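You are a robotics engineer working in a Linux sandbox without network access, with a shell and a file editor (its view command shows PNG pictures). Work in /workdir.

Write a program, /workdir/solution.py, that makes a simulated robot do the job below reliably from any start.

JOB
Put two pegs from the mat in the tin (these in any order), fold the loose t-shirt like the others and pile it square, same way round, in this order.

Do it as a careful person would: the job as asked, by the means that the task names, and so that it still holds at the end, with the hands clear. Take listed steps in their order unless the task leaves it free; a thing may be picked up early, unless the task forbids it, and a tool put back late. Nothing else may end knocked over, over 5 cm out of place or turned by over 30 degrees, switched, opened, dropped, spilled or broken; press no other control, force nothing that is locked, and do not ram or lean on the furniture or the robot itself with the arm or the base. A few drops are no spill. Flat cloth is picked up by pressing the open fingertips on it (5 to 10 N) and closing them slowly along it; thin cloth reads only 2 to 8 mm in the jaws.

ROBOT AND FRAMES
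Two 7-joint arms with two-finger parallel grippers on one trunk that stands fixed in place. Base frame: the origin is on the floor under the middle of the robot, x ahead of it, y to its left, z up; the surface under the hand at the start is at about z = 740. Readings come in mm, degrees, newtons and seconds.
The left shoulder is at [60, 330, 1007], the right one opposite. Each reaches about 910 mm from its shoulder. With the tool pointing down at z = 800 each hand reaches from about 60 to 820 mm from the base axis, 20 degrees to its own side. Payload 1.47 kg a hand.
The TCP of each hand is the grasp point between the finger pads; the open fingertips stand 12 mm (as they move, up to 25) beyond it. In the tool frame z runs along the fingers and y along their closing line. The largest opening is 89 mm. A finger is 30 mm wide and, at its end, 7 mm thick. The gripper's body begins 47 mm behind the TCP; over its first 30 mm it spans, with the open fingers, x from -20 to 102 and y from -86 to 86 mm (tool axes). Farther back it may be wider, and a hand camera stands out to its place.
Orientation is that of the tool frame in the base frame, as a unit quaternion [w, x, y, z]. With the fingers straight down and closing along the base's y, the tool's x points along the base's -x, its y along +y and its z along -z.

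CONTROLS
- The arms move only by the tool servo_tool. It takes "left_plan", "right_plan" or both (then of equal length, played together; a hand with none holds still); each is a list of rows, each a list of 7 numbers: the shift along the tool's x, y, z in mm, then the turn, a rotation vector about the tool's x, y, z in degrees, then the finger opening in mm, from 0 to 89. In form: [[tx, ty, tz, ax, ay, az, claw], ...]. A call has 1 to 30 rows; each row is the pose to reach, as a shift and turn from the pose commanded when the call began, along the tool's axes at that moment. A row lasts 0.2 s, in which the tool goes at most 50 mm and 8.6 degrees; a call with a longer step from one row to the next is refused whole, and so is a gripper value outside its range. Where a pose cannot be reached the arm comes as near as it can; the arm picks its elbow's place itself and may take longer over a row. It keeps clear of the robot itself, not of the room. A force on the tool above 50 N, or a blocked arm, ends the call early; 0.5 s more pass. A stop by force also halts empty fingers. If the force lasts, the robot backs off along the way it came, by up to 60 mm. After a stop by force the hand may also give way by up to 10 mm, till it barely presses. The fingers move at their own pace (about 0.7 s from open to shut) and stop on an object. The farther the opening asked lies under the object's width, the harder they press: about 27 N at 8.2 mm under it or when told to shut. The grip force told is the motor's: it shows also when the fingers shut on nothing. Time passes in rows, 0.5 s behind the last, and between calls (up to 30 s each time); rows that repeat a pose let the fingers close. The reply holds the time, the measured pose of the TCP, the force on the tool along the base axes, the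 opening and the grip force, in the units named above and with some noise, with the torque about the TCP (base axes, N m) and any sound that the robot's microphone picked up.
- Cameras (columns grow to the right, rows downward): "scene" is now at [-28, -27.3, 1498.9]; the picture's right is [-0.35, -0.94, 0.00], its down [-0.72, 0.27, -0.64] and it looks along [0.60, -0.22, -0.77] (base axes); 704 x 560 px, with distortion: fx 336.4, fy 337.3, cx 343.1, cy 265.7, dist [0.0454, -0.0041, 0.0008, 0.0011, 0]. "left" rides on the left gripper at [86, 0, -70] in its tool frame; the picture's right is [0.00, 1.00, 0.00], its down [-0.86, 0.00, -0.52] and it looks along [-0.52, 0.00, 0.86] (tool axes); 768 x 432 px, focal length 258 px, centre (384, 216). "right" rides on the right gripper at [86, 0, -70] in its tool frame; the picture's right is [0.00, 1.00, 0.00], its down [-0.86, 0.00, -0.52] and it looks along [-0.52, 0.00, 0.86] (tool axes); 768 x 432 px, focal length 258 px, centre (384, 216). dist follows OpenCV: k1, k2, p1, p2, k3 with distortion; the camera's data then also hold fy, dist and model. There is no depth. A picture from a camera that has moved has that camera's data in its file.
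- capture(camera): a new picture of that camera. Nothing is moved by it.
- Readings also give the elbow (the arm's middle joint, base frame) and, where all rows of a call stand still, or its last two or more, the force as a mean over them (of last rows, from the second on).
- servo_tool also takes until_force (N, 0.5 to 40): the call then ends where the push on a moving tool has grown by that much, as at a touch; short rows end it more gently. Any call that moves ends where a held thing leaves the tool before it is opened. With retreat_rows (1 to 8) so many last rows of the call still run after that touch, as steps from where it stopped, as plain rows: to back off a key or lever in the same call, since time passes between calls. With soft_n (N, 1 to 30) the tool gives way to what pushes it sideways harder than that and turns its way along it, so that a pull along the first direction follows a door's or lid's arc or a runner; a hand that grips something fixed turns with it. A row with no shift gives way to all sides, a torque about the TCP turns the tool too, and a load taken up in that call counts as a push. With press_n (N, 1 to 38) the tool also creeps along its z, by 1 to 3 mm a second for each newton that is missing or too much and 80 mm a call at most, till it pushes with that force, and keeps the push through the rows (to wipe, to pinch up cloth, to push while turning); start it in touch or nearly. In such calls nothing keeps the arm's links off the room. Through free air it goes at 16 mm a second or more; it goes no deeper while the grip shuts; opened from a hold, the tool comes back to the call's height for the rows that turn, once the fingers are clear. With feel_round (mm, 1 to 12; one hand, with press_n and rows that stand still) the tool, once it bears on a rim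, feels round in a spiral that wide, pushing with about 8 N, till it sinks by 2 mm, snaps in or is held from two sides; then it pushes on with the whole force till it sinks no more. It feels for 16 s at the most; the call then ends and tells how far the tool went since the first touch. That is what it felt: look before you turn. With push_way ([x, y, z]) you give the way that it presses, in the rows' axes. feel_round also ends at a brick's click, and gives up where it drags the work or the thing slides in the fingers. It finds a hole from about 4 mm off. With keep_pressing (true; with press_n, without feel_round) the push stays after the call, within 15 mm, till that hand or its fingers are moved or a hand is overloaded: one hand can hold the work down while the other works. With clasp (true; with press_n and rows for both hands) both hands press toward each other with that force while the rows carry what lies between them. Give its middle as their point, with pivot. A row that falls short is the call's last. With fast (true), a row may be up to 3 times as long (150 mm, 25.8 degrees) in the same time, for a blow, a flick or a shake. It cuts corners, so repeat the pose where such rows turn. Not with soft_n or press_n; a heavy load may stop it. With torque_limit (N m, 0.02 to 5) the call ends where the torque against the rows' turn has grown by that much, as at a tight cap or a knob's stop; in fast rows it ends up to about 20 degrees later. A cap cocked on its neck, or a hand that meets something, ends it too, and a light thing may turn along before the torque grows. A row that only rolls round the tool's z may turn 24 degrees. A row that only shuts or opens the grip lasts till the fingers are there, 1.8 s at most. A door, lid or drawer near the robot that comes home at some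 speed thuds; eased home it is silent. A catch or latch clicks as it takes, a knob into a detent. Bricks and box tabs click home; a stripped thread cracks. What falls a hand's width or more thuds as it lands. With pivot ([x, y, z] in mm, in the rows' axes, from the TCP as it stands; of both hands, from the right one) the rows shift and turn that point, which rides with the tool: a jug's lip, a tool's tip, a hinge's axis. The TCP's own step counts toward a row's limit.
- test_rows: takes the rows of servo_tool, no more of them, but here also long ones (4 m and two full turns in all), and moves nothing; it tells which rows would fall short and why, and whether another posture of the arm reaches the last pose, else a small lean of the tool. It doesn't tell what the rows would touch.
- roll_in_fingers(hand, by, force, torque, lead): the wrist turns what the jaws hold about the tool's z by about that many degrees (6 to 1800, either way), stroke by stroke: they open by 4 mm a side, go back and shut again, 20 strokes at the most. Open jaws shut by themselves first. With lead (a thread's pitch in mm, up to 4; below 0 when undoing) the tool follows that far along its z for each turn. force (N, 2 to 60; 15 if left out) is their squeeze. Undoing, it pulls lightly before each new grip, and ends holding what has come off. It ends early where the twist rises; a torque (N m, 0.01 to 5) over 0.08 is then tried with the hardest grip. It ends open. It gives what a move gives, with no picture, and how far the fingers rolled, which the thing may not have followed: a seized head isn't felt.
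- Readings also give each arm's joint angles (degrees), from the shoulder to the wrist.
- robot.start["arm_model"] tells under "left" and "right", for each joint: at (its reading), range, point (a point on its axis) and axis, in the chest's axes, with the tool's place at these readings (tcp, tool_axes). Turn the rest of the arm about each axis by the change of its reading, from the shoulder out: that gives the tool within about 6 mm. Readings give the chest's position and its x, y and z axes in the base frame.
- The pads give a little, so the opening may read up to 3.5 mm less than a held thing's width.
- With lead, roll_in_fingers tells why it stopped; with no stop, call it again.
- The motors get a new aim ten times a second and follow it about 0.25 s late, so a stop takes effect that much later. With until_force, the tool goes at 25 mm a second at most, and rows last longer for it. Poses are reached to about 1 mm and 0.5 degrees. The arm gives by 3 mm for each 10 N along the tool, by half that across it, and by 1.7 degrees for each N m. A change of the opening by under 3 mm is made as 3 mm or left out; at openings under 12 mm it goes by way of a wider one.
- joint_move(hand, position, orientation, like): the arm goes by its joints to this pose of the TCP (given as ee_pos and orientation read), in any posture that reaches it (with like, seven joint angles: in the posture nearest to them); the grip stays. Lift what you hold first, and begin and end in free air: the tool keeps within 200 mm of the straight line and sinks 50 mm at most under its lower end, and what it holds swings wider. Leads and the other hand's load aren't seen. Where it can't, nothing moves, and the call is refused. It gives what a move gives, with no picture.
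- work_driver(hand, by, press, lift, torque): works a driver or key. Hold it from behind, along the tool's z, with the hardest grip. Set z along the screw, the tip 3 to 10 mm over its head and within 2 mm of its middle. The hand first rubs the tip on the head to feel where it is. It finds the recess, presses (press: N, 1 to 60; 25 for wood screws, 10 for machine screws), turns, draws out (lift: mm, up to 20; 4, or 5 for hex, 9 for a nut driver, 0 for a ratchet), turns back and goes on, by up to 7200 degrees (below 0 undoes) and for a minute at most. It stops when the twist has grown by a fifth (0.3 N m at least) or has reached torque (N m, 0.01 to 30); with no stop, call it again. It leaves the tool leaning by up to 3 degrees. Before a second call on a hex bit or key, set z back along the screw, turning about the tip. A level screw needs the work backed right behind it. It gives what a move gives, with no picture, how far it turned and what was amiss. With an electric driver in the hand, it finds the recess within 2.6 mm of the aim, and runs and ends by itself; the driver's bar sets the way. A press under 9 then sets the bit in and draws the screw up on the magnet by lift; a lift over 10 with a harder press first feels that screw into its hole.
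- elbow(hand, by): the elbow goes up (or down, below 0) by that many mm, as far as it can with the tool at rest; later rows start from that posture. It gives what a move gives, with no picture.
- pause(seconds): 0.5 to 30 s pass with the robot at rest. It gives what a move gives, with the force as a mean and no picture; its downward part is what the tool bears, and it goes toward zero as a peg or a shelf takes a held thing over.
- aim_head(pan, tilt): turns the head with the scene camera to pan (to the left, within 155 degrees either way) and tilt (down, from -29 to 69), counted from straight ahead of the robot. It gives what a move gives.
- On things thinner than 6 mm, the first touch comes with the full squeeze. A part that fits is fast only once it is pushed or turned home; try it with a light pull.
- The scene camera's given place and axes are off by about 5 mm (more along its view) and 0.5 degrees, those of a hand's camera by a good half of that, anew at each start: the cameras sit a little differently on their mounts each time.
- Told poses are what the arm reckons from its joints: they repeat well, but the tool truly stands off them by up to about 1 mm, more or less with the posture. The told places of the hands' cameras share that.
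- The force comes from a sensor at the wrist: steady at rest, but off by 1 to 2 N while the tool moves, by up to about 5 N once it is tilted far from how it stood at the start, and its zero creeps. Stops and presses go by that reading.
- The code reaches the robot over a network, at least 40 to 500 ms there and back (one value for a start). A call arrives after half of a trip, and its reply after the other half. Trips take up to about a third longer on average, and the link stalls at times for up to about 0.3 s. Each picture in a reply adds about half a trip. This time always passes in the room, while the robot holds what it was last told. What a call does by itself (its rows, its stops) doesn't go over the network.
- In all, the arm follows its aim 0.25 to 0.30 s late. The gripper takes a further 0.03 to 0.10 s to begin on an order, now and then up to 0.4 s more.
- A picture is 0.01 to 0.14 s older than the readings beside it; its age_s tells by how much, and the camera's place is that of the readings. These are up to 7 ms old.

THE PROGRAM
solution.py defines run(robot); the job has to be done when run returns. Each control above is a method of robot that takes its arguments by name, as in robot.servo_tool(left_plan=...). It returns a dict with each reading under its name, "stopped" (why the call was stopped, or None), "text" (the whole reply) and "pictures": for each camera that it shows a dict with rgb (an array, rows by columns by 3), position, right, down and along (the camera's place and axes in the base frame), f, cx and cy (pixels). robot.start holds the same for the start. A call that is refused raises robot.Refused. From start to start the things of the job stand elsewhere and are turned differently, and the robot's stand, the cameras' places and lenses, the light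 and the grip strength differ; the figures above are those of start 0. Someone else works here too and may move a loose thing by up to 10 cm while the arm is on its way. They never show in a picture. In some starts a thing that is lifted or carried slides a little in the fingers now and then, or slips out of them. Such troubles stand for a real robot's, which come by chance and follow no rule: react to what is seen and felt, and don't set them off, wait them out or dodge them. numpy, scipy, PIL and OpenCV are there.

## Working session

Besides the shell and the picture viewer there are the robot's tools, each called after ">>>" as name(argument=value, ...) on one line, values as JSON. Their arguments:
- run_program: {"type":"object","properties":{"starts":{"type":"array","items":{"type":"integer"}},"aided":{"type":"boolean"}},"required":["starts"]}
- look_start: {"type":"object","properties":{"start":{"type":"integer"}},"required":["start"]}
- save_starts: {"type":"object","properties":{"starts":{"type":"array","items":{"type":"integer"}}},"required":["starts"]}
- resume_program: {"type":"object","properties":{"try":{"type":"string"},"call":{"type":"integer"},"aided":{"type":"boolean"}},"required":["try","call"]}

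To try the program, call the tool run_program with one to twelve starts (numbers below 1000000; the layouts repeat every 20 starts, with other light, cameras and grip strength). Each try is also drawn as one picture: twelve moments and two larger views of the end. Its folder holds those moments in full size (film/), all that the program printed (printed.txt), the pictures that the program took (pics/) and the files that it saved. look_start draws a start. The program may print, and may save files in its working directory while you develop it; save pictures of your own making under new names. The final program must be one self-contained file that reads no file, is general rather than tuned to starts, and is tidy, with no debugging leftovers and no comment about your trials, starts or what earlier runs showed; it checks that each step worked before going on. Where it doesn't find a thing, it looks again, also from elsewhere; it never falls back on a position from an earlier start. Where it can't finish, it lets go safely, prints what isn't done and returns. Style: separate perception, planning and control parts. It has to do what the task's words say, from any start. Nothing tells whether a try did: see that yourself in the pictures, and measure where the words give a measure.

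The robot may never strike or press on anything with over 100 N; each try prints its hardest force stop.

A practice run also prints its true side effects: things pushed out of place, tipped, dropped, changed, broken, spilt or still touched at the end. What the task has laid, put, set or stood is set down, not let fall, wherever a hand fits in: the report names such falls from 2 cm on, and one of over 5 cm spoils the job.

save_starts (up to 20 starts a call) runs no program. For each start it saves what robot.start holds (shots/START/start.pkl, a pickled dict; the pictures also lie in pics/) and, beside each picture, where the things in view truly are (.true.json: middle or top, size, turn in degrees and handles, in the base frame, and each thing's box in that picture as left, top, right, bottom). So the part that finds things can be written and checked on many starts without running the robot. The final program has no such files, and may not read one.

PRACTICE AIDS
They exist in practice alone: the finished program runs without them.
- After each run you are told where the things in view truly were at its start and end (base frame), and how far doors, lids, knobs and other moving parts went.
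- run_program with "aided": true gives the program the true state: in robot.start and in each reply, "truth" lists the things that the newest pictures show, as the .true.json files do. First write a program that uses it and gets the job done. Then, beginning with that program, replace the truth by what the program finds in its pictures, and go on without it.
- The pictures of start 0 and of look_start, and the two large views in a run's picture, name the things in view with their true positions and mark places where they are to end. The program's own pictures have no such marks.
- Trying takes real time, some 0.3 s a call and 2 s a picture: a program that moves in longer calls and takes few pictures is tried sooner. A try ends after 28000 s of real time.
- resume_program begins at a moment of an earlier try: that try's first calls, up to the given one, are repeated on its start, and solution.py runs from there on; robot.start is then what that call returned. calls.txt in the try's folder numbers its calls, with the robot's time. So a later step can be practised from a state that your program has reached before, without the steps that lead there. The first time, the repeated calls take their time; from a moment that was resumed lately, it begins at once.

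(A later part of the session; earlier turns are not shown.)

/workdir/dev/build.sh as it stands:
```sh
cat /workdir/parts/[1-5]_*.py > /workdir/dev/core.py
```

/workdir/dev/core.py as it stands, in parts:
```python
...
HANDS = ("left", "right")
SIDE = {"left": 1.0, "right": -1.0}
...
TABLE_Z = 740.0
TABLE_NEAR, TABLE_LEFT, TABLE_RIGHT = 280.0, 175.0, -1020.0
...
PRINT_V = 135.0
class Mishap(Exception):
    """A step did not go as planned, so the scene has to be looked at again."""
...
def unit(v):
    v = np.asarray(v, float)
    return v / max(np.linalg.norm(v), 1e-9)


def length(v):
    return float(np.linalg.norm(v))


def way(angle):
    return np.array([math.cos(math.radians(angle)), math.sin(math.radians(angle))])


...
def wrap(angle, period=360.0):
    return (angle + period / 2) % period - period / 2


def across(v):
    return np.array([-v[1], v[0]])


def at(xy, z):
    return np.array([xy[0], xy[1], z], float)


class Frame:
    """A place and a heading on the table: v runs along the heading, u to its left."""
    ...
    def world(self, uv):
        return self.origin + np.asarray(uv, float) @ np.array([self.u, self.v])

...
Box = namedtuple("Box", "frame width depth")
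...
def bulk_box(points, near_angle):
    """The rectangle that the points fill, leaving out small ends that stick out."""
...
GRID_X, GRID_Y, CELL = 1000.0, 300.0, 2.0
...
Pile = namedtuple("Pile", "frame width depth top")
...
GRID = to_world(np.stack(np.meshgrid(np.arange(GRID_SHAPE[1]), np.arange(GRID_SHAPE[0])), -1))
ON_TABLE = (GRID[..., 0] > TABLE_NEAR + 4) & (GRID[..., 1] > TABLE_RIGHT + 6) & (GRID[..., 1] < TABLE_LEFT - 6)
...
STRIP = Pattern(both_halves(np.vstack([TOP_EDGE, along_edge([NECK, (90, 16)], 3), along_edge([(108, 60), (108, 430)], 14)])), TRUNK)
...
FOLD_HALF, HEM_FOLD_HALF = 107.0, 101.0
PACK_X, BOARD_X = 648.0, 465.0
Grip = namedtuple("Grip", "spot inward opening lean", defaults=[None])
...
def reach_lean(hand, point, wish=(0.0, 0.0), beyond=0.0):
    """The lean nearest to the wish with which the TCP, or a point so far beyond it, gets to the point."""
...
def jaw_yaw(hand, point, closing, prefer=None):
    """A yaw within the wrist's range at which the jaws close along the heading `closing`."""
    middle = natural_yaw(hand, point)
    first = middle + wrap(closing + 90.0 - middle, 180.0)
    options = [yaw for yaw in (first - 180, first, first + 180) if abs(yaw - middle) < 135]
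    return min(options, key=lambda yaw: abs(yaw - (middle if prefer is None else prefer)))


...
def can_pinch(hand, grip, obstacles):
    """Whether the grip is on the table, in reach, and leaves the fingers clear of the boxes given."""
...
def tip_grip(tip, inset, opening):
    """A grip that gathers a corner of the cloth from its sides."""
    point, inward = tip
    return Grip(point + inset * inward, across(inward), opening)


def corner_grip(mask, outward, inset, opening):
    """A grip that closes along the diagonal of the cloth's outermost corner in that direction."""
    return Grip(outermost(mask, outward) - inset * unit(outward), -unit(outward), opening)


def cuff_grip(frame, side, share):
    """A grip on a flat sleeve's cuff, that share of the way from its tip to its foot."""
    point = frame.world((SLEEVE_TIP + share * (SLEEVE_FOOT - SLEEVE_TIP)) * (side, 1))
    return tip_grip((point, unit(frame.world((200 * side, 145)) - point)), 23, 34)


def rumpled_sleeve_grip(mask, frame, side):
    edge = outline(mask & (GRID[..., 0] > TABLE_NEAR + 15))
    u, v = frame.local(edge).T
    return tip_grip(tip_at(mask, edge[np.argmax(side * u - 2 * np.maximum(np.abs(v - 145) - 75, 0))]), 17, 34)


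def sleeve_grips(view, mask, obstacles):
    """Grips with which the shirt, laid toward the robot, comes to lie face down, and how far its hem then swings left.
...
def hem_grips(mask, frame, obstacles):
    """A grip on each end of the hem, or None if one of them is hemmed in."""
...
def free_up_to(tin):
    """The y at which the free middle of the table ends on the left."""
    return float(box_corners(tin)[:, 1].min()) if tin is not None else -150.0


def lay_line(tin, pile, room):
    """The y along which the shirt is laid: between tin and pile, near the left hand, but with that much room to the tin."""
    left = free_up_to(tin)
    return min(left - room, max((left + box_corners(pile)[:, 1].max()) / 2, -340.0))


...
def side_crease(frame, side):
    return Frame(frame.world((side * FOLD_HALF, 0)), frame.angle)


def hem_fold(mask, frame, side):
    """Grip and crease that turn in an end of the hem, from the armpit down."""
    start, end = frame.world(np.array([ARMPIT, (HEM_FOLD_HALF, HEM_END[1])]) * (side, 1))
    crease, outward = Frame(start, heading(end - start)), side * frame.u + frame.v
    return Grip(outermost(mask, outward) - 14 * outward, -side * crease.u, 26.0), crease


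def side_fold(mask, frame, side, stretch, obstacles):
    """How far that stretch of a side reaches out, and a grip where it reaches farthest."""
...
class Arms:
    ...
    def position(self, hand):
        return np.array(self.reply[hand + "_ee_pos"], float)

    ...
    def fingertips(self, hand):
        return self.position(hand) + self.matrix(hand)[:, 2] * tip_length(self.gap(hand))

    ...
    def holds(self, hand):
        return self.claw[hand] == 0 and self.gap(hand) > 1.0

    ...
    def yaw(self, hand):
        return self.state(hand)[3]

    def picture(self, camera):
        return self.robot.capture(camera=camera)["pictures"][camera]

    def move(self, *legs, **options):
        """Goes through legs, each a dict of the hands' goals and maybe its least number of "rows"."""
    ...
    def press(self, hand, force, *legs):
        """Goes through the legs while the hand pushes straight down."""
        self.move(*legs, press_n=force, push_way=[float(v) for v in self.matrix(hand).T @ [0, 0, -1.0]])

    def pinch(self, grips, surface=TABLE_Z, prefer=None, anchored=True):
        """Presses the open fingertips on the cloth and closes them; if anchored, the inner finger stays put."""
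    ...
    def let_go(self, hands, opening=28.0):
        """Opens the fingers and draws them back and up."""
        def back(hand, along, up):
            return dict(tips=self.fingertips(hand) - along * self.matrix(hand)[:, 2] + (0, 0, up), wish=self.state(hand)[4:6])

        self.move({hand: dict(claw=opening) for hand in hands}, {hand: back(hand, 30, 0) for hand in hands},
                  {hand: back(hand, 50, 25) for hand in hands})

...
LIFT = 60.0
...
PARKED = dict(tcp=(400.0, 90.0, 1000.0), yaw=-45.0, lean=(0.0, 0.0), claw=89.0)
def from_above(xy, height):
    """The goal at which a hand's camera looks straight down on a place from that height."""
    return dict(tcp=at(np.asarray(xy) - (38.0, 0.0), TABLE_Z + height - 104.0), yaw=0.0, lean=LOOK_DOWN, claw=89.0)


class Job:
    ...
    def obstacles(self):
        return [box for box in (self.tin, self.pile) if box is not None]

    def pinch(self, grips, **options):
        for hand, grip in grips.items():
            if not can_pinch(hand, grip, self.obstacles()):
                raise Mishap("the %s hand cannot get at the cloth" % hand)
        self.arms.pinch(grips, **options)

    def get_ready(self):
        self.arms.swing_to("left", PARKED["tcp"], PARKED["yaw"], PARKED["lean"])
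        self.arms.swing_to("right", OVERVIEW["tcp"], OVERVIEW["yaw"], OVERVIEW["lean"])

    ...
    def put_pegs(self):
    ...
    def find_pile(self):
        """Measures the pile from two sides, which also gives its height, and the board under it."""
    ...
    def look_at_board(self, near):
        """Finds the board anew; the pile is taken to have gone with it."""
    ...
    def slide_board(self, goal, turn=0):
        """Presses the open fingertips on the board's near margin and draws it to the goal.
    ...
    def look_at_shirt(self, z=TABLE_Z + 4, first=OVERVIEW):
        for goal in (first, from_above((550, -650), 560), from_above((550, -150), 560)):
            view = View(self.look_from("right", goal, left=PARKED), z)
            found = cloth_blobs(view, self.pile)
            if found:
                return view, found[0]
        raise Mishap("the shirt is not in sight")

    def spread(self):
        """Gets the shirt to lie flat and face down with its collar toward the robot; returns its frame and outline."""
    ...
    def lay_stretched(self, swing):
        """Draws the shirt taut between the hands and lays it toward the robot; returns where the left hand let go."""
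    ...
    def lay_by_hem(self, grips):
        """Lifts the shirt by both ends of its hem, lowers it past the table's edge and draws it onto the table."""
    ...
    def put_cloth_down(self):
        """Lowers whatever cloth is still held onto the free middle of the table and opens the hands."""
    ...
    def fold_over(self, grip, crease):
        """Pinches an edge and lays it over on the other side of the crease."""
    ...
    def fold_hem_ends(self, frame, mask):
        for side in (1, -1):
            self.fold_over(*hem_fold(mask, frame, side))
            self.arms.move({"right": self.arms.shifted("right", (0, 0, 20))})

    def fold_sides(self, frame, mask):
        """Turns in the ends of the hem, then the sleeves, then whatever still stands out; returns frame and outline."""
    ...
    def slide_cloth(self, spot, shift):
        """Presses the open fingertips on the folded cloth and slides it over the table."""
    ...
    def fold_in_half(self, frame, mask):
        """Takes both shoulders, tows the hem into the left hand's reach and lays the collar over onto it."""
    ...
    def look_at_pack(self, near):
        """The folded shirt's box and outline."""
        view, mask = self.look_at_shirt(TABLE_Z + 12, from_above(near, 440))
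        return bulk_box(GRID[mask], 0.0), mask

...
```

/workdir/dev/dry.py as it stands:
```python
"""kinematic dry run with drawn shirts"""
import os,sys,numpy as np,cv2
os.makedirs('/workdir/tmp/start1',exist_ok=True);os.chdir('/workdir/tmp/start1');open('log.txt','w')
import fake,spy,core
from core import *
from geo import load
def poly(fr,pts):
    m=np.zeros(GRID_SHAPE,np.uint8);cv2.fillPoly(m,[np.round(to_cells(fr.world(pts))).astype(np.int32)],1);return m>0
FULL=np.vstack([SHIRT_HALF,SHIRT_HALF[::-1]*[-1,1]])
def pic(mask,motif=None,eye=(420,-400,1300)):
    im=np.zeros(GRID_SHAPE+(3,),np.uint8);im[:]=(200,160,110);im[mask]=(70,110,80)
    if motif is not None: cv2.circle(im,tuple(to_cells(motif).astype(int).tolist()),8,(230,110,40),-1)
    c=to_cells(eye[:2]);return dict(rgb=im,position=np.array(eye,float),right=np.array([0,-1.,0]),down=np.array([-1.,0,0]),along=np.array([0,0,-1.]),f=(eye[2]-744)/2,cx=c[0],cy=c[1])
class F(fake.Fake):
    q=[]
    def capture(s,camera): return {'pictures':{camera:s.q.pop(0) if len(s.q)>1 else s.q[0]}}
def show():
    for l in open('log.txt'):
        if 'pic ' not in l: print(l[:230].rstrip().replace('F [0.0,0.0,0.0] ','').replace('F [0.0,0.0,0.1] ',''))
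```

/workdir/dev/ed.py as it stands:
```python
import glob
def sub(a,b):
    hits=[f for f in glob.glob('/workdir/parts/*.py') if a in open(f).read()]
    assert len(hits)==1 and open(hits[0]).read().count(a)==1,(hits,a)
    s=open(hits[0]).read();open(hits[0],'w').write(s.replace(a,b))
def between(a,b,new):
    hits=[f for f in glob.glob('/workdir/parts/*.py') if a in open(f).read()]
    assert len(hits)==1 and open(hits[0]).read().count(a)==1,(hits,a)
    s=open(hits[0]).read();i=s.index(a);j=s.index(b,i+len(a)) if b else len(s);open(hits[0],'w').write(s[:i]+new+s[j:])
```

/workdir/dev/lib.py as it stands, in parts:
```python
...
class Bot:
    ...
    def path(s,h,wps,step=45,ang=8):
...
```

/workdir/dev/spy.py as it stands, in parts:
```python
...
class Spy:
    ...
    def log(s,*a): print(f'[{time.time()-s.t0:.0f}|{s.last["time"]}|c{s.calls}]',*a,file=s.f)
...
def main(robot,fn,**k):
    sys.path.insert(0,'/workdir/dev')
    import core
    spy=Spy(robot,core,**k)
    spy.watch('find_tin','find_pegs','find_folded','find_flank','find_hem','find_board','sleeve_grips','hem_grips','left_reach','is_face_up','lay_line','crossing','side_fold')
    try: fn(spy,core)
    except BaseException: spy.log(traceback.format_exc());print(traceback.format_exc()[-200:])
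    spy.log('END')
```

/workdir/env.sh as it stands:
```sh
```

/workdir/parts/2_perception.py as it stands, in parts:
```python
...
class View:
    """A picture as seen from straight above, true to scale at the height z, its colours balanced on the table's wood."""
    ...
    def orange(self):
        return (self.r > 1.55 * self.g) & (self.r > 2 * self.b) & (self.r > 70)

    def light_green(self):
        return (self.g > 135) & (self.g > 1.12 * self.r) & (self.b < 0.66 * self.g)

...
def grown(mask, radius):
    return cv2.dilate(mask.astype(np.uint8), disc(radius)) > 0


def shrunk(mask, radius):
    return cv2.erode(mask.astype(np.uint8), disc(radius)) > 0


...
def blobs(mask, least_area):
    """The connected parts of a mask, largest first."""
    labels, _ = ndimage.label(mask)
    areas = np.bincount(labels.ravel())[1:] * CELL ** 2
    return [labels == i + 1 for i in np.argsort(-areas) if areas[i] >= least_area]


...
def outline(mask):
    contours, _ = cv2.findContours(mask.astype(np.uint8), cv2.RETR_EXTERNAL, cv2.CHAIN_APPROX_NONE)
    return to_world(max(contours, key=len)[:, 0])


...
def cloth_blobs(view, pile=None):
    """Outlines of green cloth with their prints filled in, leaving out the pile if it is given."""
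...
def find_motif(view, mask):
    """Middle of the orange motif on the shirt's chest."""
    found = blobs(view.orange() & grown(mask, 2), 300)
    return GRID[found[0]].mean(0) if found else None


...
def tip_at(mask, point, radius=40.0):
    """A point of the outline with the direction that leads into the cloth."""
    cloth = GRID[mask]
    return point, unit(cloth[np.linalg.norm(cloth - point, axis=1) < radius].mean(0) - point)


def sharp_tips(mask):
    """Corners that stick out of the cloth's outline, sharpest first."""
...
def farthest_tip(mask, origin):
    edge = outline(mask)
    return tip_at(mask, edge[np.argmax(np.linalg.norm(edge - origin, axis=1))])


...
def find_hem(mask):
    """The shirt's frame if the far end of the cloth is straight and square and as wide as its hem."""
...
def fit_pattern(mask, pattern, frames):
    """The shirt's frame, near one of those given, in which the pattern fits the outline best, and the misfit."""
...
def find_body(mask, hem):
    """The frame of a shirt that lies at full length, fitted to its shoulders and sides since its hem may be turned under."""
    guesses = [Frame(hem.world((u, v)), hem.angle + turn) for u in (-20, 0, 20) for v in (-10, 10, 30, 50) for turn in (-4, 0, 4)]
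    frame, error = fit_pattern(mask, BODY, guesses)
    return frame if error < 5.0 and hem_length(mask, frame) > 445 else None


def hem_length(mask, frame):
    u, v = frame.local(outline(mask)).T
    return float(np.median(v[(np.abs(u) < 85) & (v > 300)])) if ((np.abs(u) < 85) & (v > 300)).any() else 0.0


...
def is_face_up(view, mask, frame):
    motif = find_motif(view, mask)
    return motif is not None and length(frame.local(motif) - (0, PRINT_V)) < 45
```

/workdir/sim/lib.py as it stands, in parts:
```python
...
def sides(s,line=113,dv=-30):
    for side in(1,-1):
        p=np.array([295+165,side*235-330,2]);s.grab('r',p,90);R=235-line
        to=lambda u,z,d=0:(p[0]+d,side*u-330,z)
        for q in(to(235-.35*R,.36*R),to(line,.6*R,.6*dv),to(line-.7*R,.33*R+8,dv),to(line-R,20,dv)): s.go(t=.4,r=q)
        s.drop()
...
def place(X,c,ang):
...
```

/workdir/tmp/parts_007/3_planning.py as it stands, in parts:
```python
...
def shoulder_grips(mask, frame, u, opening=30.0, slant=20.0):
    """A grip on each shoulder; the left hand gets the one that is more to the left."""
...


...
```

View /workdir/pics/t.jpg

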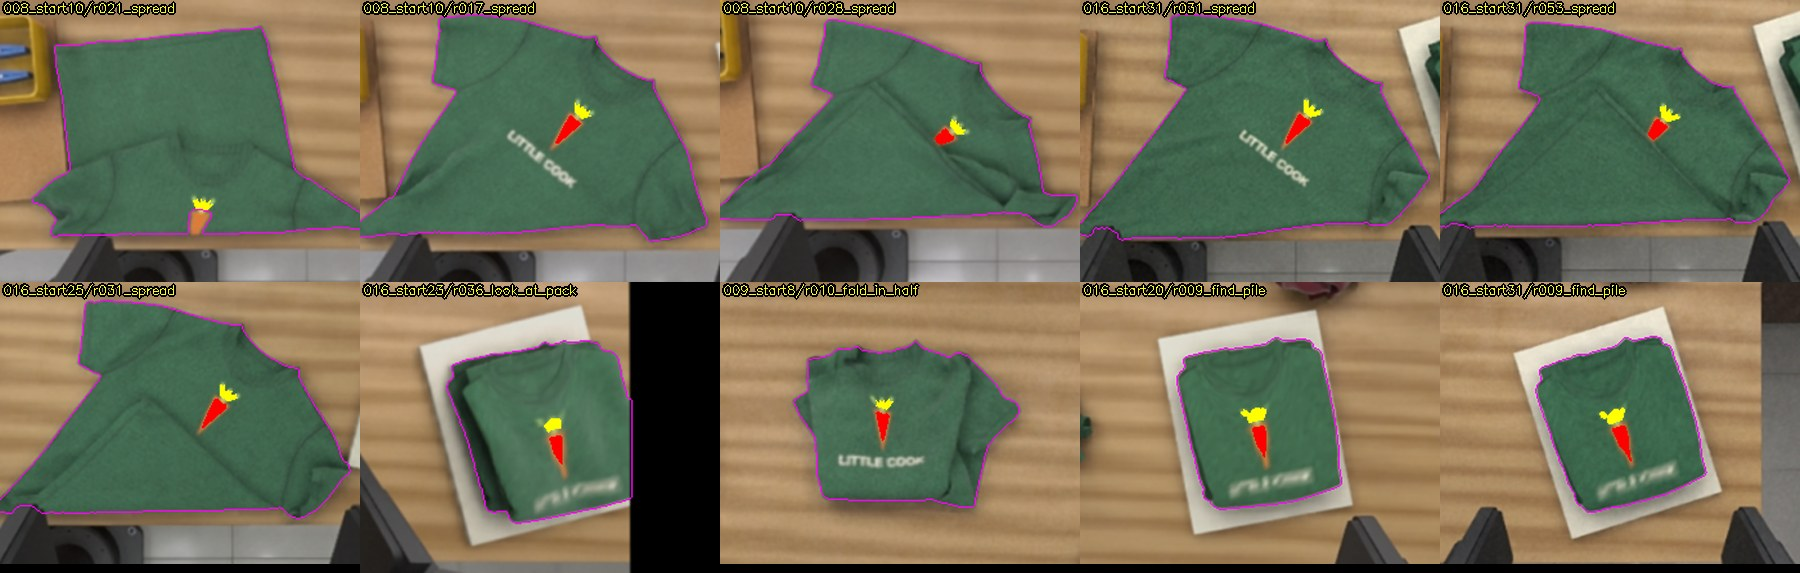

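```bash
cd /workdir; . ./env.sh; cat > tmp/e2.py <<'E'
from ed import sub, between
sub("PRINT_V = 135.0","PRINT_V = 118.0")
between('def find_motif(view, mask):','def find_folded','''def find_motif(view, mask):
    """Middle of what shows of the orange and light green motif on the shirt's chest."""
    found = blobs(grown(view.orange() | view.light_green(), 4) & mask, 500)
    return GRID[found[0]].mean(0) if found else None


''')
sub("error < 5.0 and hem_length(mask, frame) > 445","error < 5.5 and hem_length(mask, frame) > 435")
between('def hem_length(mask, frame):','def find_flank','''def hem_length(mask, frame):
    """How far the far end of the cloth lies from the top of the collar."""
    u, v = frame.local(outline(mask)).T
    end = v[(np.abs(u) < 85) & (v > 300)]
    return float(np.median(end)) if end.size else 0.0


''')
between('def is_face_up(view, mask, frame):',None,'''def is_face_up(view, mask, frame):
    motif = find_motif(view, mask)
    return motif is not None and length(frame.local(motif) - (0, PRINT_V)) < 50


def overhang(mask, box):
    """How far the cloth reaches beyond a box: to the left, far side, right and near side."""
    local = box.frame.local(outline(mask))
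    half = np.array([box.width, box.depth]) / 2
    return np.r_[local.max(0) - half, -local.min(0) - half]


def pack_fault(view, mask, pack, pile):
    """What is wrong with the folded shirt, if anything."""
    if abs(pack.width - pile.width) > 26 or abs(pack.depth - pile.depth) > 30:
        return "it measures %.0f by %.0f mm" % (pack.width, pack.depth)
    if overhang(mask, pack).max() > 17:
        return "something sticks out of it"
    leaves = pack.frame.local(GRID[view.light_green() & shrunk(mask, 10)])
    if len(leaves) * CELL ** 2 < 150 or abs(np.median(leaves[:, 0])) > 25:
        return "its collar does not show in the middle"
    return None


''')
# planning
sub("FOLD_HALF, HEM_FOLD_HALF = 107.0, 101.0","FOLD_HALF, FOLDED_LENGTH = 105.0, 478.0")
between('def hem_fold(mask, frame, side):','def side_fold','')
sub('''        return {"right": cuff_grip(frame, seen, 1.0)}, 0.0
    wearers_left = 1 if is_face_up(view, mask, frame) else -1
    if wearers_left == seen:
        return {"right": cuff_grip(frame, seen, 1.0)}, 0.0
    right = rumpled_sleeve_grip(mask, frame, wearers_left)
''','''        return {"right": cuff_grip(frame, seen, 0.0)}, 0.0
    wearers_left = 1 if is_face_up(view, mask, frame) else -1
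    if wearers_left == seen:
        return {"right": cuff_grip(frame, seen, 0.0)}, 0.0
    right = rumpled_sleeve_grip(mask, frame, wearers_left)
''')
sub('return {"right": right, "left": left}, 60.0 * share','return {"right": right, "left": left}, 15.0 + 50.0 * share')
sub('''def pack_grips(pack, mask):''','''def shoulder_grips(mask, frame):
    """A grip on each shoulder of the strip, right on its corner, so that the collar beyond the grips stays stiff."""
    grips = {hand: corner_grip(mask & ON_TABLE, SIDE[hand] * frame.u - frame.v, SHOULDER_INSET, 26.0) for hand in HANDS}
    return {hand: grip._replace(lean=-20 * SIDE[hand] * across(grip.inward)) for hand, grip in grips.items()}


def pack_grips(pack, mask):''')
sub("PACK_X, BOARD_X = 648.0, 465.0","PACK_X, BOARD_X = 648.0, 465.0\nSHOULDER_INSET = 7.0")
# job
sub('''            arms.press("right", 32, {"rows": 3}, *legs, {"rows": 1})
''','''            with contextlib.suppress(Mishap):
                arms.press("right", 23, {"rows": 3}, *legs, {"rows": 1})
''')
between('    def spread(self):','    def abreast','''    def spread(self):
        """Gets the shirt to lie flat and face down with its collar toward the robot; returns its frame and outline."""
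        hem_lays, lowest, misses = 0, None, 0
        while self.has_time():
            try:
                view, mask = self.look_at_shirt()
                hem = find_hem(mask)
                body = hem and find_body(mask, hem)
                if body and not is_face_up(view, mask, body):
                    return body, mask
                grips = hem_grips(mask, hem, self.obstacles()) if hem and not body and hem_lays < 2 else None
                hem_lays = hem_lays + 1 if grips else 0
                if grips:
                    self.lay_by_hem(grips)
                    continue
                grips, swing = sleeve_grips(view, mask, self.obstacles()) if lowest is None else ({}, 0.0)
                if not grips or not can_pinch("right", grips["right"], self.obstacles()):
                    grips, swing = {"right": self.any_end(mask, lowest, misses)}, 0.0
                    misses += 1
                self.pinch(grips, anchored=False)
                lowest = None if "left" in grips else self.take_lowest_corner()
                if lowest is None:
                    self.lay_stretched(swing, 290.0 if "left" in grips else 325.0)
            except Mishap as mishap:
                print("Spreading the shirt again:", mishap)
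                lowest = None
                self.put_cloth_down()
        raise Mishap("the shirt would not lie flat")

    def any_end(self, mask, near, misses):
        """A grip on the corner nearest to the place given, else on the sharpest or, after misses, on other ones in turn."""
        tips = sharp_tips(mask) if near is None else [tip_at(mask, min(outline(mask), key=lambda point: length(point - near)))]
        grips = [tip_grip(tip, 14, 30) for tip in tips] + [Grip(GRID[mask].mean(0), way(90), 40)]
        grips = [grip for grip in grips if can_pinch("right", grip, self.obstacles())]
        if not grips:
            raise Mishap("no end of the shirt can be reached")
        return grips[0 if near is not None else max(misses - 1, 0) % min(len(grips), 3)]

    def take_lowest_corner(self):
        """Lets the shirt hang from the right hand, lays its lowest corner on the table and takes that with the left.

        If the shirt hangs too short to be held by a corner, it is laid down instead and that lowest place is returned.
        """
        arms = self.arms
        arms.move({"right": dict(tips=arms.fingertips("right") + (0, 0, 140))},
                  {"right": dict(tcp=(420, -250, 1312), yaw=jaw_yaw("right", (420, -250), 0, arms.yaw("right")))})
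        arms.move({"right": dict(tcp=(440, -250, 1280)), "rows": 2},
                  {"right": dict(tcp=(470, -540, 1005)), "left": dict(tcp=(430, -160, 960), yaw=-60, lean=25 * way(-60), claw=89)})
        found = [blob & (GRID[..., 1] > -470) for blob in cloth_blobs(View(arms.picture("left"), TABLE_Z + 4), self.pile)]
        held = arms.position("right")[:2]
        tip = farthest_tip(found[0], held) if found and found[0].any() else None
        if tip is not None and length(tip[0] - held) > 250:
            self.pinch({"left": tip_grip(tip, 17, 34)}, anchored=False)
            return None
        arms.move({"right": dict(tips=np.array([470, -480, 900])), "left": PARKED}, {"right": dict(tips=np.array([400, -480, TABLE_Z + 50]))})
        arms.let_go(["right"])
        return np.array([470.0, -380.0]) if tip is None else tip[0]

''')
between('    def lay_stretched(self, swing):','    def lay_by_hem','''    def lay_stretched(self, swing, end):
        """Draws the shirt taut between the hands and lays it toward the robot, down to x = end."""
        arms, to = self.arms, self.abreast
        span = min(arms.span(), 420.0)
        line = lay_line(self.tin, self.pile, 225) - swing
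        arms.move({hand: dict(tips=at(arms.fingertips(hand), max(arms.fingertips(hand)[2], 920))) for hand in HANDS},
                  to(480, line, 1190, span))
        arms.move(to(480, line, 1190, 580, 16), until_force=2)
        span = arms.span() - 15
        arms.move(to(480, line, 1190, span), to(680, line, 1180, span, 6), to(610, line, 1050, span, 4),
                  to(end + 65, line, 790, span), to(end, line, 758, span, 2))
        arms.let_go(HANDS)

''')
between('    def put_cloth_down(self):','    # ---- folding','''    def put_cloth_down(self):
        """Lays whatever cloth is still held on the table, with the held end showing, and opens the hands."""
        arms = self.arms
        keeper = next((hand for hand in reversed(HANDS) if arms.holds(hand)), None)
        if keeper and arms.fingertips(keeper)[2] < TABLE_Z + 90 and arms.fingertips(keeper)[0] > TABLE_NEAR + 20:
            keeper = None
        for hand in HANDS:
            if hand != keeper:
                arms.move({hand: dict(claw=40)}, {hand: dict(tcp=at(arms.position(hand), max(arms.position(hand)[2], 880)))})
                arms.move({hand: PARKED if hand == "left" else from_above((500, -620), 460)}, fast=True)
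        if keeper:
            line = min(free_up_to(self.tin) - 150, -320.0)
            arms.move({keeper: dict(tips=at(arms.fingertips(keeper), max(arms.fingertips(keeper)[2], 1000)))},
                      {keeper: dict(tips=np.array([560, line, 1230]))})
            arms.move({keeper: dict(tips=np.array([590, line, 1000]))}, {keeper: dict(tips=np.array([380, line, TABLE_Z + 40]))})
            arms.let_go([keeper])

''')
between('    def fold_hem_ends(self, frame, mask):','    def slide_cloth','''    def fold_sides(self, frame, mask):
        """Turns in the sleeves, then whatever still stands out; returns the frame and outline of the strip."""
        for side in (1, -1):
            self.fold_over(side_fold(mask, frame, side, (30, 170), self.obstacles())[1], side_crease(frame, side))
            _, mask = self.look_at_shirt(TABLE_Z + 8)
        for repairs in range(6):
            frame = fit_pattern(mask, STRIP, [frame]).frame
            folds = {side: side_fold(mask, frame, side, (0, 600), self.obstacles()) for side in (1, -1)}
            side = max(folds, key=lambda side: folds[side][0])
            if folds[side][0] < FOLD_HALF + 14 + repairs:
                return frame, mask
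            self.fold_over(folds[side][1], side_crease(frame, side))
            _, mask = self.look_at_shirt(TABLE_Z + 8)
        raise Mishap("the sides do not stay folded")

''')
between('''        u, v = frame.local(GRID[mask]).T
        hem = np''','        end = frame.world(held','''        self.pinch(shoulder_grips(mask, frame), prefer={hand: SIDE[hand] * 45 for hand in HANDS})
        held = {hand: frame.local(arms.fingertips(hand)[:2]) for hand in HANDS}
        travel = max(hem_length(mask, frame), FOLDED_LENGTH) + 6 - 2 * np.mean([place[1] for place in held.values()])
''')
sub("(SIDE[hand] * 4, shift - tow)","(0, shift - tow)")
between('    def look_at_pack(self, near):',None,'''    def look_at_pack(self, near):
        """The folded shirt's box and outline, if it is neat."""
        view, mask = self.look_at_shirt(TABLE_Z + 12, from_above(near, 440))
        pack = bulk_box(GRID[mask], 0.0)
        fault = pack_fault(view, mask, pack, self.pile)
        if fault:
            raise Mishap("the shirt is badly folded: " + fault)
        return pack, mask

    def slide_pack(self, goal, near):
        """Slides the folded shirt till the middle of its fold is at the goal and both hands get at the fold's ends."""
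        for attempt in range(4):
            pack, mask = self.look_at_pack(near)
            shift = goal - pack.frame.world((0, -pack.depth / 2))
            in_reach = all(can_pinch(hand, grip, self.obstacles()) for hand, grip in pack_grips(pack, mask).items())
            if length(shift) < 16 + 6 * attempt and in_reach:
                return pack, mask
            self.slide_cloth(pack.frame.world((0, np.sign(shift[0]) * (pack.depth / 2 - 60))), shift)
            near = goal + (90, 0)
        raise Mishap("the folded shirt does not slide to its place")

    def pile_up(self):
        """Brings the pile within reach of both hands, lays the folded shirt on it and puts it back."""
        line = min(free_up_to(self.tin) - 175, -325.0)
        self.slide_pack(np.array([PACK_X, line]), (560, line))
        self.look_at_board(self.board.frame)
        self.home = self.board.frame
        self.slide_board(Frame((BOARD_X, line), 0))
        self.lay_on_pile(*self.slide_pack(np.array([PACK_X, self.pile.frame.origin[1]]), (PACK_X + 60, line)))
        self.square_up()
        self.slide_board(self.home, 180)

    def lay_on_pile(self, pack, mask):
        """Takes the folded shirt by both ends of its fold and draws it toward the robot onto the pile."""
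        arms, frame = self.arms, pack.frame
        inward = {hand: unit(frame.v - SIDE[hand] * frame.u) for hand in HANDS}
        self.pinch(pack_grips(pack, mask), surface=TABLE_Z + 8, anchored=False)
        held = {hand: frame.local(arms.fingertips(hand)[:2]) for hand in HANDS}
        turn = wrap(self.board.frame.angle - frame.angle)
        yaws = {hand: arms.yaw(hand) + turn for hand in HANDS}
        pile, top = Frame(self.pile.frame.origin, self.board.frame.angle), self.pile.top

        def to(place, ahead, z, rows, lean):
            return {**{hand: dict(tips=at(place.world(held[hand] + (2 * SIDE[hand], ahead)), z), wish=lean * inward[hand], yaw=yaws[hand])
                       for hand in HANDS}, "rows": rows}

        arms.move(to(frame, 0, TABLE_Z + 50, 2, 10), to(frame, -20, top + LIFT, 4, 20))
        arms.move(to(pile, 130, top + LIFT, 7, 25), to(pile, 30, top + 35, 5, 30), to(pile, 0, top + 16, 3, 30), {"rows": 1})
        arms.let_go(HANDS, 40)

    def square_up(self):
        """Slides the shirt on top of the pile till it stands out evenly on all sides."""
        for attempt in range(3):
            view = View(self.look_at_board(self.board.frame), self.pile.top + 6)
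            pile = self.pile._replace(frame=Frame(self.pile.frame.origin, self.board.frame.angle))
            beyond = overhang(min(cloth_blobs(view), key=lambda mask: length(GRID[mask].mean(0) - pile.frame.origin)), pile)
            print("overhang", beyond.round(), pile)
            shift = np.maximum(beyond[2:], 0) - np.maximum(beyond[:2], 0)
            if np.abs(shift).max() < 12 or attempt == 2:
                break
            self.slide_cloth(pile.frame.world(50 * unit(shift)), shift @ [pile.frame.u, pile.frame.v], self.pile.top)

    def has_time(self):
        return self.arms.reply["time"] < PATIENCE

    def run(self):
        self.get_ready()
        if not self.put_pegs():
            print("Not done: the pegs are not both in the tin.")
        if not self.find_pile():
            return
        self.fold_in_half(*self.fold_sides(*self.spread()))
        self.pile_up()
        self.look_at_board(self.board.frame)


def run(robot):
    Job(robot).run()
''')
sub('''    def slide_cloth(self, spot, shift):
        """Presses the open fingertips on the folded cloth and slides it over the table."""
        arms = self.arms
        low = TABLE_Z + 22
        lean = reach_lean("right", at(spot + shift, TABLE_Z + 20))
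''','''    def slide_cloth(self, spot, shift, surface=TABLE_Z):
        """Presses the open fingertips on the folded cloth and slides it over what it lies on."""
        arms = self.arms
        low = surface + 22
        lean = reach_lean("right", at(spot + shift, low))
''')
sub('''lean=lean), "rows": 11}, {"rows": 1})''','''lean=lean), "rows": 3 + int(length(shift) / 20)},
                   {"rows": 1})''')
sub("LIFT = 60.0","LIFT = 60.0\nPATIENCE = 1000.0")
E
python3 tmp/e2.py; sh dev/build.sh; python3 -c "import core"; cat tmp/d2.py; cat dev/fake.py | head -80
```

```text
from dry import *
import sys
def exp(sp,core):
    r=sp.r;job=core.Job(sp);job.get_ready();job.pile=Pile(Frame((561,-826),0),210,234,789);job.tin=Box(Frame((570,-30),0),122,122)
    job.board=Box(Frame((567,-823),ANG),250,310)
    fl=Frame((X,Y),1)
    a=FULL.copy();a[:,0]=np.minimum(a[:,0],107);b=a.copy();b[:,0]=np.maximum(b[:,0],-107)
    pack=lambda x,y:pic(poly(Frame((x,y),0),[(-107,0),(107,0),(107,244),(-107,244)]))
    r.q=[pic(poly(fl,FULL)),pic(poly(fl,FULL)),pic(poly(fl,a)),pic(poly(fl,b)),pack(440,Y),pack(650,-303)]
    def lab(near):
        job.look_from("right", from_above(near.origin + (-30,0), 480), left=PARKED)
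        old,new,pile=job.board.frame,near,job.pile.frame
        job.pile=job.pile._replace(frame=Frame(new.world(old.local(pile.origin)),0));job.board=job.board._replace(frame=near)
    job.look_at_board=lab
    flat=job.spread();job.fold_in_half(*job.fold_sides(*flat));job.pile_up()
X,Y,ANG=map(float,sys.argv[1:4])
spy.main(F(1),exp,scene=False);show()
import pickle,numpy as np,json,os,sys
from scipy.spatial.transform import Rotation as Rot
from lib import Arm
class Fake:
    """kinematic stand-in that only checks the rows"""
    class Refused(Exception): pass
    def __init__(s,n=0):
        s.start=pickle.load(open(f'/workdir/shots/{n}/start.pkl','rb'));s.start['truth']=json.load(open(f'/workdir/shots/{n}/pics/000_right.true.json'))['things']
        s.d=dict(s.start);s.A={h:Arm(s.start['arm_model'][h]) for h in('left','right')}
    def setp(s,h,p,R,q0=None):
        q,e=s.A[h].ik(p,R,np.array(s.d[h+'_joint angles'])*[1,1,.7,1,1,1,1] if q0 is None else q0,60)
        if e>3: s.d['text']+=f'\n{h} out of reach {e:.0f} at {p.round()}'
        x,y,z,w=Rot.from_matrix(R).as_quat();s.d[h+'_ee_pos']=list(p);s.d[h+'_orientation']=[w,x,y,z];s.d[h+'_joint angles']=list(q)
    def servo_tool(s,left_plan=None,right_plan=None,**k):
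        s.d=dict(s.d);s.d['text']='';sc=3 if k.get('fast') else 1
        for h,pl in(('left',left_plan),('right',right_plan)):
            if pl is None: continue
            assert 1<=len(pl)<=30
            w,x,y,z=s.d[h+'_orientation'];R=Rot.from_quat([x,y,z,w]).as_matrix();p=np.array(s.d[h+'_ee_pos']);pr=np.zeros(7)
            for r in np.array(pl):
                assert np.linalg.norm(r[:3]-pr[:3])<=50*sc,(r,pr)
                assert np.degrees((Rot.from_rotvec(r[3:6],degrees=True)*Rot.from_rotvec(pr[3:6],degrees=True).inv()).magnitude())<=8.6*sc,(r,pr)
                s.setp(h,p+R@r[:3],R@Rot.from_rotvec(r[3:6],degrees=True).as_matrix());pr=r
            s.d[h+'_finger_gap']=max(3,r[6])
        s.d['time']=round(s.d['time']+0.7+0.2*len(left_plan or right_plan),1);return s.d
    def joint_move(s,hand,position,orientation,like=None):
        s.d=dict(s.d);w,x,y,z=orientation;s.setp(hand,np.array(position),Rot.from_quat([x,y,z,w]).as_matrix(),like);return s.d
    def capture(s,camera): return s.start
```

```bash
cd /workdir; . ./env.sh; cat dev/dry.py; cat > tmp/d3.py <<'E'
from dry import *
import sys
def exp(sp,core):
    r=sp.r;job=core.Job(sp);job.get_ready();job.pile=Pile(Frame((561,-826),0),210,234,789);job.tin=Box(Frame((570,float(sys.argv[1])),0),122,122)
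    job.pinch({'right':Grip(np.array([360.,-620]),way(0),30),'left':Grip(np.array([610.,-230]),way(-60),30)})
    job.lay_stretched(15,290)
    job.pinch({'right':Grip(np.array([360.,-420]),way(0),30)})
    r.q=[pic(poly(Frame((470,-480),90),[(-50,0),(50,0),(0,120)]))]
    print(job.take_lowest_corner())
    job.pinch({'left':Grip(np.array([460.,-320]),way(0),30)})
    job.arms.move({'left':dict(tips=np.array([400,-200,1100.]))})
    job.put_cloth_down()
    job.pinch({'right':Grip(np.array([460.,-320]),way(0),30)})
    job.arms.move({'right':dict(tips=np.array([400,-400,1100.]))})
    job.put_cloth_down()
spy.main(F(1),exp,scene=False);show()
E
cd tmp; python3 d3.py -110 | cut -c1-200 | tail -45
```

```text
"""kinematic dry run with drawn shirts"""
import os,sys,numpy as np,cv2
os.makedirs('/workdir/tmp/start1',exist_ok=True);os.chdir('/workdir/tmp/start1');open('log.txt','w')
import fake,spy,core
from core import *
from geo import load
def poly(fr,pts):
    m=np.zeros(GRID_SHAPE,np.uint8);cv2.fillPoly(m,[np.round(to_cells(fr.world(pts))).astype(np.int32)],1);return m>0
FULL=np.vstack([SHIRT_HALF,SHIRT_HALF[::-1]*[-1,1]])
def pic(mask,motif=None,eye=(420,-400,1300)):
    im=np.zeros(GRID_SHAPE+(3,),np.uint8);im[:]=(200,160,110);im[mask]=(70,110,80)
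    if motif is not None: cv2.circle(im,tuple(to_cells(motif).astype(int).tolist()),8,(230,110,40),-1)
    c=to_cells(eye[:2]);return dict(rgb=im,position=np.array(eye,float),right=np.array([0,-1.,0]),down=np.array([-1.,0,0]),along=np.array([0,0,-1.]),f=(eye[2]-744)/2,cx=c[0],cy=c[1])
class F(fake.Fake):
    q=[]
    def capture(s,camera): return {'pictures':{camera:s.q.pop(0) if len(s.q)>1 else s.q[0]}}
def show():
    for l in open('log.txt'):
        if 'pic ' not in l: print(l[:230].rstrip().replace('F [0.0,0.0,0.0] ','').replace('F [0.0,0.0,0.1] ',''))
[ 470. -362.]
[0|0.0|c1] joint l [400,90,1000] gap 88.8 q [35,-11,0,124,0,68,-10];
[0|0.0|c2] joint r [380,-400,1200] gap 88.8 q [-13,-49,-3,129,6,70,-16];
[0|1.9|c3] pinch.pinch 6 fast l [607,-229,845] gap 30.0 q [52,57,-5,59,-23,42,54]; r [360,-620,841] gap 30.0 q [-44,2,0,138,0,40,46];
[0|3.2|c4] pinch.pinch 3 l [607,-229,775] gap 30.0 q [52,64,-4,58,-25,37,58]; r [360,-620,771] gap 30.0 q [-44,12,0,140,0,28,46];
[0|5.3|c5] pinch.press 7 press_n r [375,-620,771] gap 3 q [-43,13,0,138,0,29,47];
[0|7.4|c6] pinch.press 7 press_n l [604,-244,775] gap 3 q [51,68,-2,52,-27,40,59];
[0|7.4|c6]   = lay_line -396.0
[0|10.3|c7] lay_stretched 11 l [472,-191,1212] gap 3 q [47,19,6,64,-3,67,43]; r [479,-620,1215] gap 3 q [-37,13,3,59,-1,104,56];
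[0|14.2|c8] lay_stretched 16 until_force l [475,-115,1214] gap 3 q [47,19,0,56,0,86,37]; r [476,-698,1214] gap 3 q [-41,13,-1,63,0,92,48];
[0|19.1|c9] lay_stretched 21 l [290,-128,783] gap 3 q [60,24,3,119,-2,38,55]; r [290,-694,783] gap 3 q [-53,12,-5,137,2,31,31];
[0|20.4|c10] lay_stretched.let_go 3 l [290,-128,856] gap 28.0 q [61,16,3,116,-1,48,54]; r [290,-694,856] gap 28.0 q [-54,2,-3,135,0,43,32];
[0|21.7|c11] pinch.pinch 3 fast r [360,-420,841] gap 30.0 q [-31,-19,16,158,8,40,68];
[0|23.0|c12] pinch.pinch 3 r [360,-420,771] gap 30.0 q [-27,-4,11,161,2,23,72];
[0|25.1|c13] pinch.press 7 press_n r [375,-420,771] gap 3 q [-20,-2,4,158,0,23,74];
[0|28.2|c14] take_lowest_corner 12 r [420,-250,1312] gap 3 q [-3,-3,14,60,1,120,102];
[0|31.1|c15] take_lowest_corner 11 l [430,-160,960] gap 89.0 q [49,13,3,112,5,31,-12]; r [470,-540,1005] gap 3 q [-16,-3,-11,114,-1,69,63];
[0|33.6|c17] take_lowest_corner 9 l [400,90,1000] gap 89.0 q [38,-11,-3,124,-1,68,-9]; r [400,-480,815] gap 3 q [-21,-3,-3,148,0,34,66];
[0|34.9|c18] take_lowest_corner.let_go 3 r [400,-480,888] gap 28.0 q [-22,-12,-2,144,0,48,67];
[0|36.6|c19] pinch.pinch 5 fast l [460,-320,845] gap 30.0 q [52,56,7,58,8,48,-39];
[0|37.9|c20] pinch.pinch 3 l [460,-320,775] gap 30.0 q [53,62,6,59,10,42,-42];
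[0|40.0|c21] pinch.press 7 press_n l [475,-320,775] gap 3 q [53,65,3,53,14,45,-44];
[0|42.3|c22]  8 l [398,-197,1125] gap 3 q [59,27,-3,57,1,87,-33];
[0|43.4|c23] put_cloth_down 2 r [400,-480,888] gap 40.0 q [-23,-12,-1,144,0,48,66];
[0|45.1|c24] put_cloth_down 5 fast r [462,-620,1096] gap 89.0 q [-17,-16,-24,121,17,51,-49];
[0|47.4|c25] put_cloth_down 8 l [547,-304,1242] gap 3 q [53,33,-1,57,1,30,-38];
[0|50.3|c26] put_cloth_down 11 l [378,-317,805] gap 3 q [64,55,0,64,0,52,-26];
[0|51.6|c27] put_cloth_down.let_go 3 l [375,-311,877] gap 28.0 q [64,48,0,64,0,59,-26];
[0|53.5|c28] pinch.pinch 6 fast r [460,-320,841] gap 30.0 q [-2,-1,3,142,0,40,-89];
[0|54.8|c29] pinch.pinch 3 r [460,-320,771] gap 30.0 q [0,9,2,144,-1,27,-88];
[0|56.9|c30] pinch.press 7 press_n r [475,-320,771] gap 3 q [1,11,1,140,0,28,-88];
[0|59.2|c31]  8 r [400,-400,1125] gap 3 q [-6,-24,-4,114,-2,90,-100];
[0|60.3|c32] put_cloth_down 2 l [375,-311,880] gap 40.0 q [64,48,0,63,0,60,-26];
[0|61.6|c33] put_cloth_down 3 fast l [400,90,1000] gap 89.0 q [49,-12,-13,124,-3,68,-7];
[0|63.5|c34] put_cloth_down 6 r [556,-321,1255] gap 3 q [-2,8,4,61,-1,102,-89];
[0|66.6|c35] put_cloth_down 12 r [380,-321,805] gap 3 q [1,-10,1,159,0,31,-89];
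[0|67.9|c36] put_cloth_down.let_go 3 r [380,-321,878] gap 28.0 q [1,-22,0,154,0,48,-89];
[0|67.9|c36] END
```

```bash
cd /workdir; . ./env.sh; cat > solution.py <<'E'
import sys
def exp(spy,core):
    real=core.pack_fault
    def fault(view,mask,pack,pile):
        spy.log('  FAULT',real(view,mask,pack,pile),spy.show(pack),core.overhang(mask,pack).round())
    core.pack_fault=fault
    job=core.Job(spy)
    try: job.run()
    finally:
        spy.log('ALL',[(t['name'][:9],t.get('centre'),t.get('yaw')) for t in spy.all])
def run(robot):
    sys.path.insert(0,'/workdir/dev')
    import spy
    spy.main(robot,exp,limit=4600)
E
sed -i "s/'find_hem','find_board'/'find_hem','find_body','shoulder_grips','pack_grips','find_board'/" dev/spy.py
cd tmp; sed -i 's/r.q=\[pic(poly(fl,FULL)),pic(poly(fl,FULL)),/core.pack_fault=lambda *a:None;job.square_up=lambda:None;r.q=[pic(poly(fl,FULL)),/' d2.py; python3 d2.py 290 -345 -20 | cut -c1-170 | tail -22
```

```text
[1|70.4|c48] look_at_pack.look_at_shirt 4 fast l [400,90,1000] gap 89.0 q [35,-11,0,124,0,68,-10]; r [700,-330,1076] gap 89.0 q [-1,9,2,100,0,40,0];
[2|70.4|c49]   = pack_grips {left:([661.6, -213.6],[0.7, 0.7],44.0,None),right:([660.7, -395.3],[-0.7, 0.7],44.0,None)}
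[2|71.7|c50] slide_pack.slide_cloth 3 fast r [824,-304,843] gap 89.0 q [2,53,1,65,-2,41,3];
[2|72.8|c51] slide_pack.slide_cloth 2 r [824,-304,773] gap 89.0 q [2,60,1,65,-2,34,3];
[2|75.5|c52] slide_cloth.press 10 press_n r [827,-330,773] gap 89.0 q [-1,60,1,64,-1,35,1];
[2|76.6|c53] slide_pack.slide_cloth 2 r [827,-330,843] gap 89.0 q [0,57,1,57,-1,48,0];
[2|78.1|c54] look_at_pack.look_at_shirt 4 fast l [400,90,1000] gap 89.0 q [35,-11,0,124,0,68,-10]; r [700,-330,1076] gap 89.0 q [-1,9,1,100,0,40,0];
[2|78.1|c55]   = pack_grips {left:([661.6, -213.6],[0.7, 0.7],44.0,None),right:([660.7, -395.3],[-0.7, 0.7],44.0,None)}
[2|78.1|c55]   = pack_grips {left:([661.6, -213.6],[0.7, 0.7],44.0,None),right:([660.7, -395.3],[-0.7, 0.7],44.0,None)}
[2|79.8|c56] pinch.pinch 5 fast l [659,-211,852] gap 44.0 q [41,57,2,63,2,27,-5]; r [661,-395,847] gap 44.0 q [-8,33,2,92,-2,55,-50];
[2|81.1|c57] pinch.pinch 3 l [659,-211,782] gap 44.0 q [41,64,1,62,2,21,-5]; r [661,-395,777] gap 44.0 q [-7,39,2,94,-1,47,-50];
[2|83.2|c58] pinch.press 7 press_n l [660,-210,782] gap 3 q [41,64,1,62,3,21,-6];
[2|85.3|c59] pinch.press 7 press_n r [660,-394,777] gap 3 q [-7,39,1,94,-1,47,-51];
[2|87.2|c60] pile_up.lay_on_pile 6 l [642,-210,871] gap 3 q [43,56,-1,58,2,40,-3]; r [634,-402,872] gap 3 q [-19,20,8,111,22,40,-73];
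[2|91.1|c61] pile_up.lay_on_pile 16 l [354,-235,827] gap 3 q [75,30,-13,114,-21,9,40]; r [344,-431,827] gap 3 q [-30,-19,-4,165,49,38,-120];
[2|92.4|c62] lay_on_pile.let_go 3 l [338,-218,892] gap 40.0 q [73,18,-10,118,-23,17,40]; r [328,-447,892] gap 40.0 q [-39,-32,-4,162,35,53,-110];
[2|95.5|c63] pile_up.slide_board 12 fast r [318,-375,865] gap 89.0 q [-49,-46,43,165,36,57,142];
[2|97.0|c64] pile_up.slide_board 4 r [318,-375,765] gap 89.0 q [-40,-14,37,171,24,21,154];
[2|102.5|c65] slide_board.press 24 press_n r [412,-828,765] gap 89.0 q [-52,41,-3,94,4,45,145];
[2|103.6|c66] pile_up.slide_board 2 r [404,-825,855] gap 89.0 q [-53,31,-3,93,2,55,146];
[2|106.7|c67] pile_up.slide_board 12 fast l [400,90,1000] gap 89.0 q [42,-11,-7,124,-1,68,-9]; r [499,-823,1116] gap 89.0 q [-66,23,13,71,21,68,-59];
[2|106.7|c68] END
```

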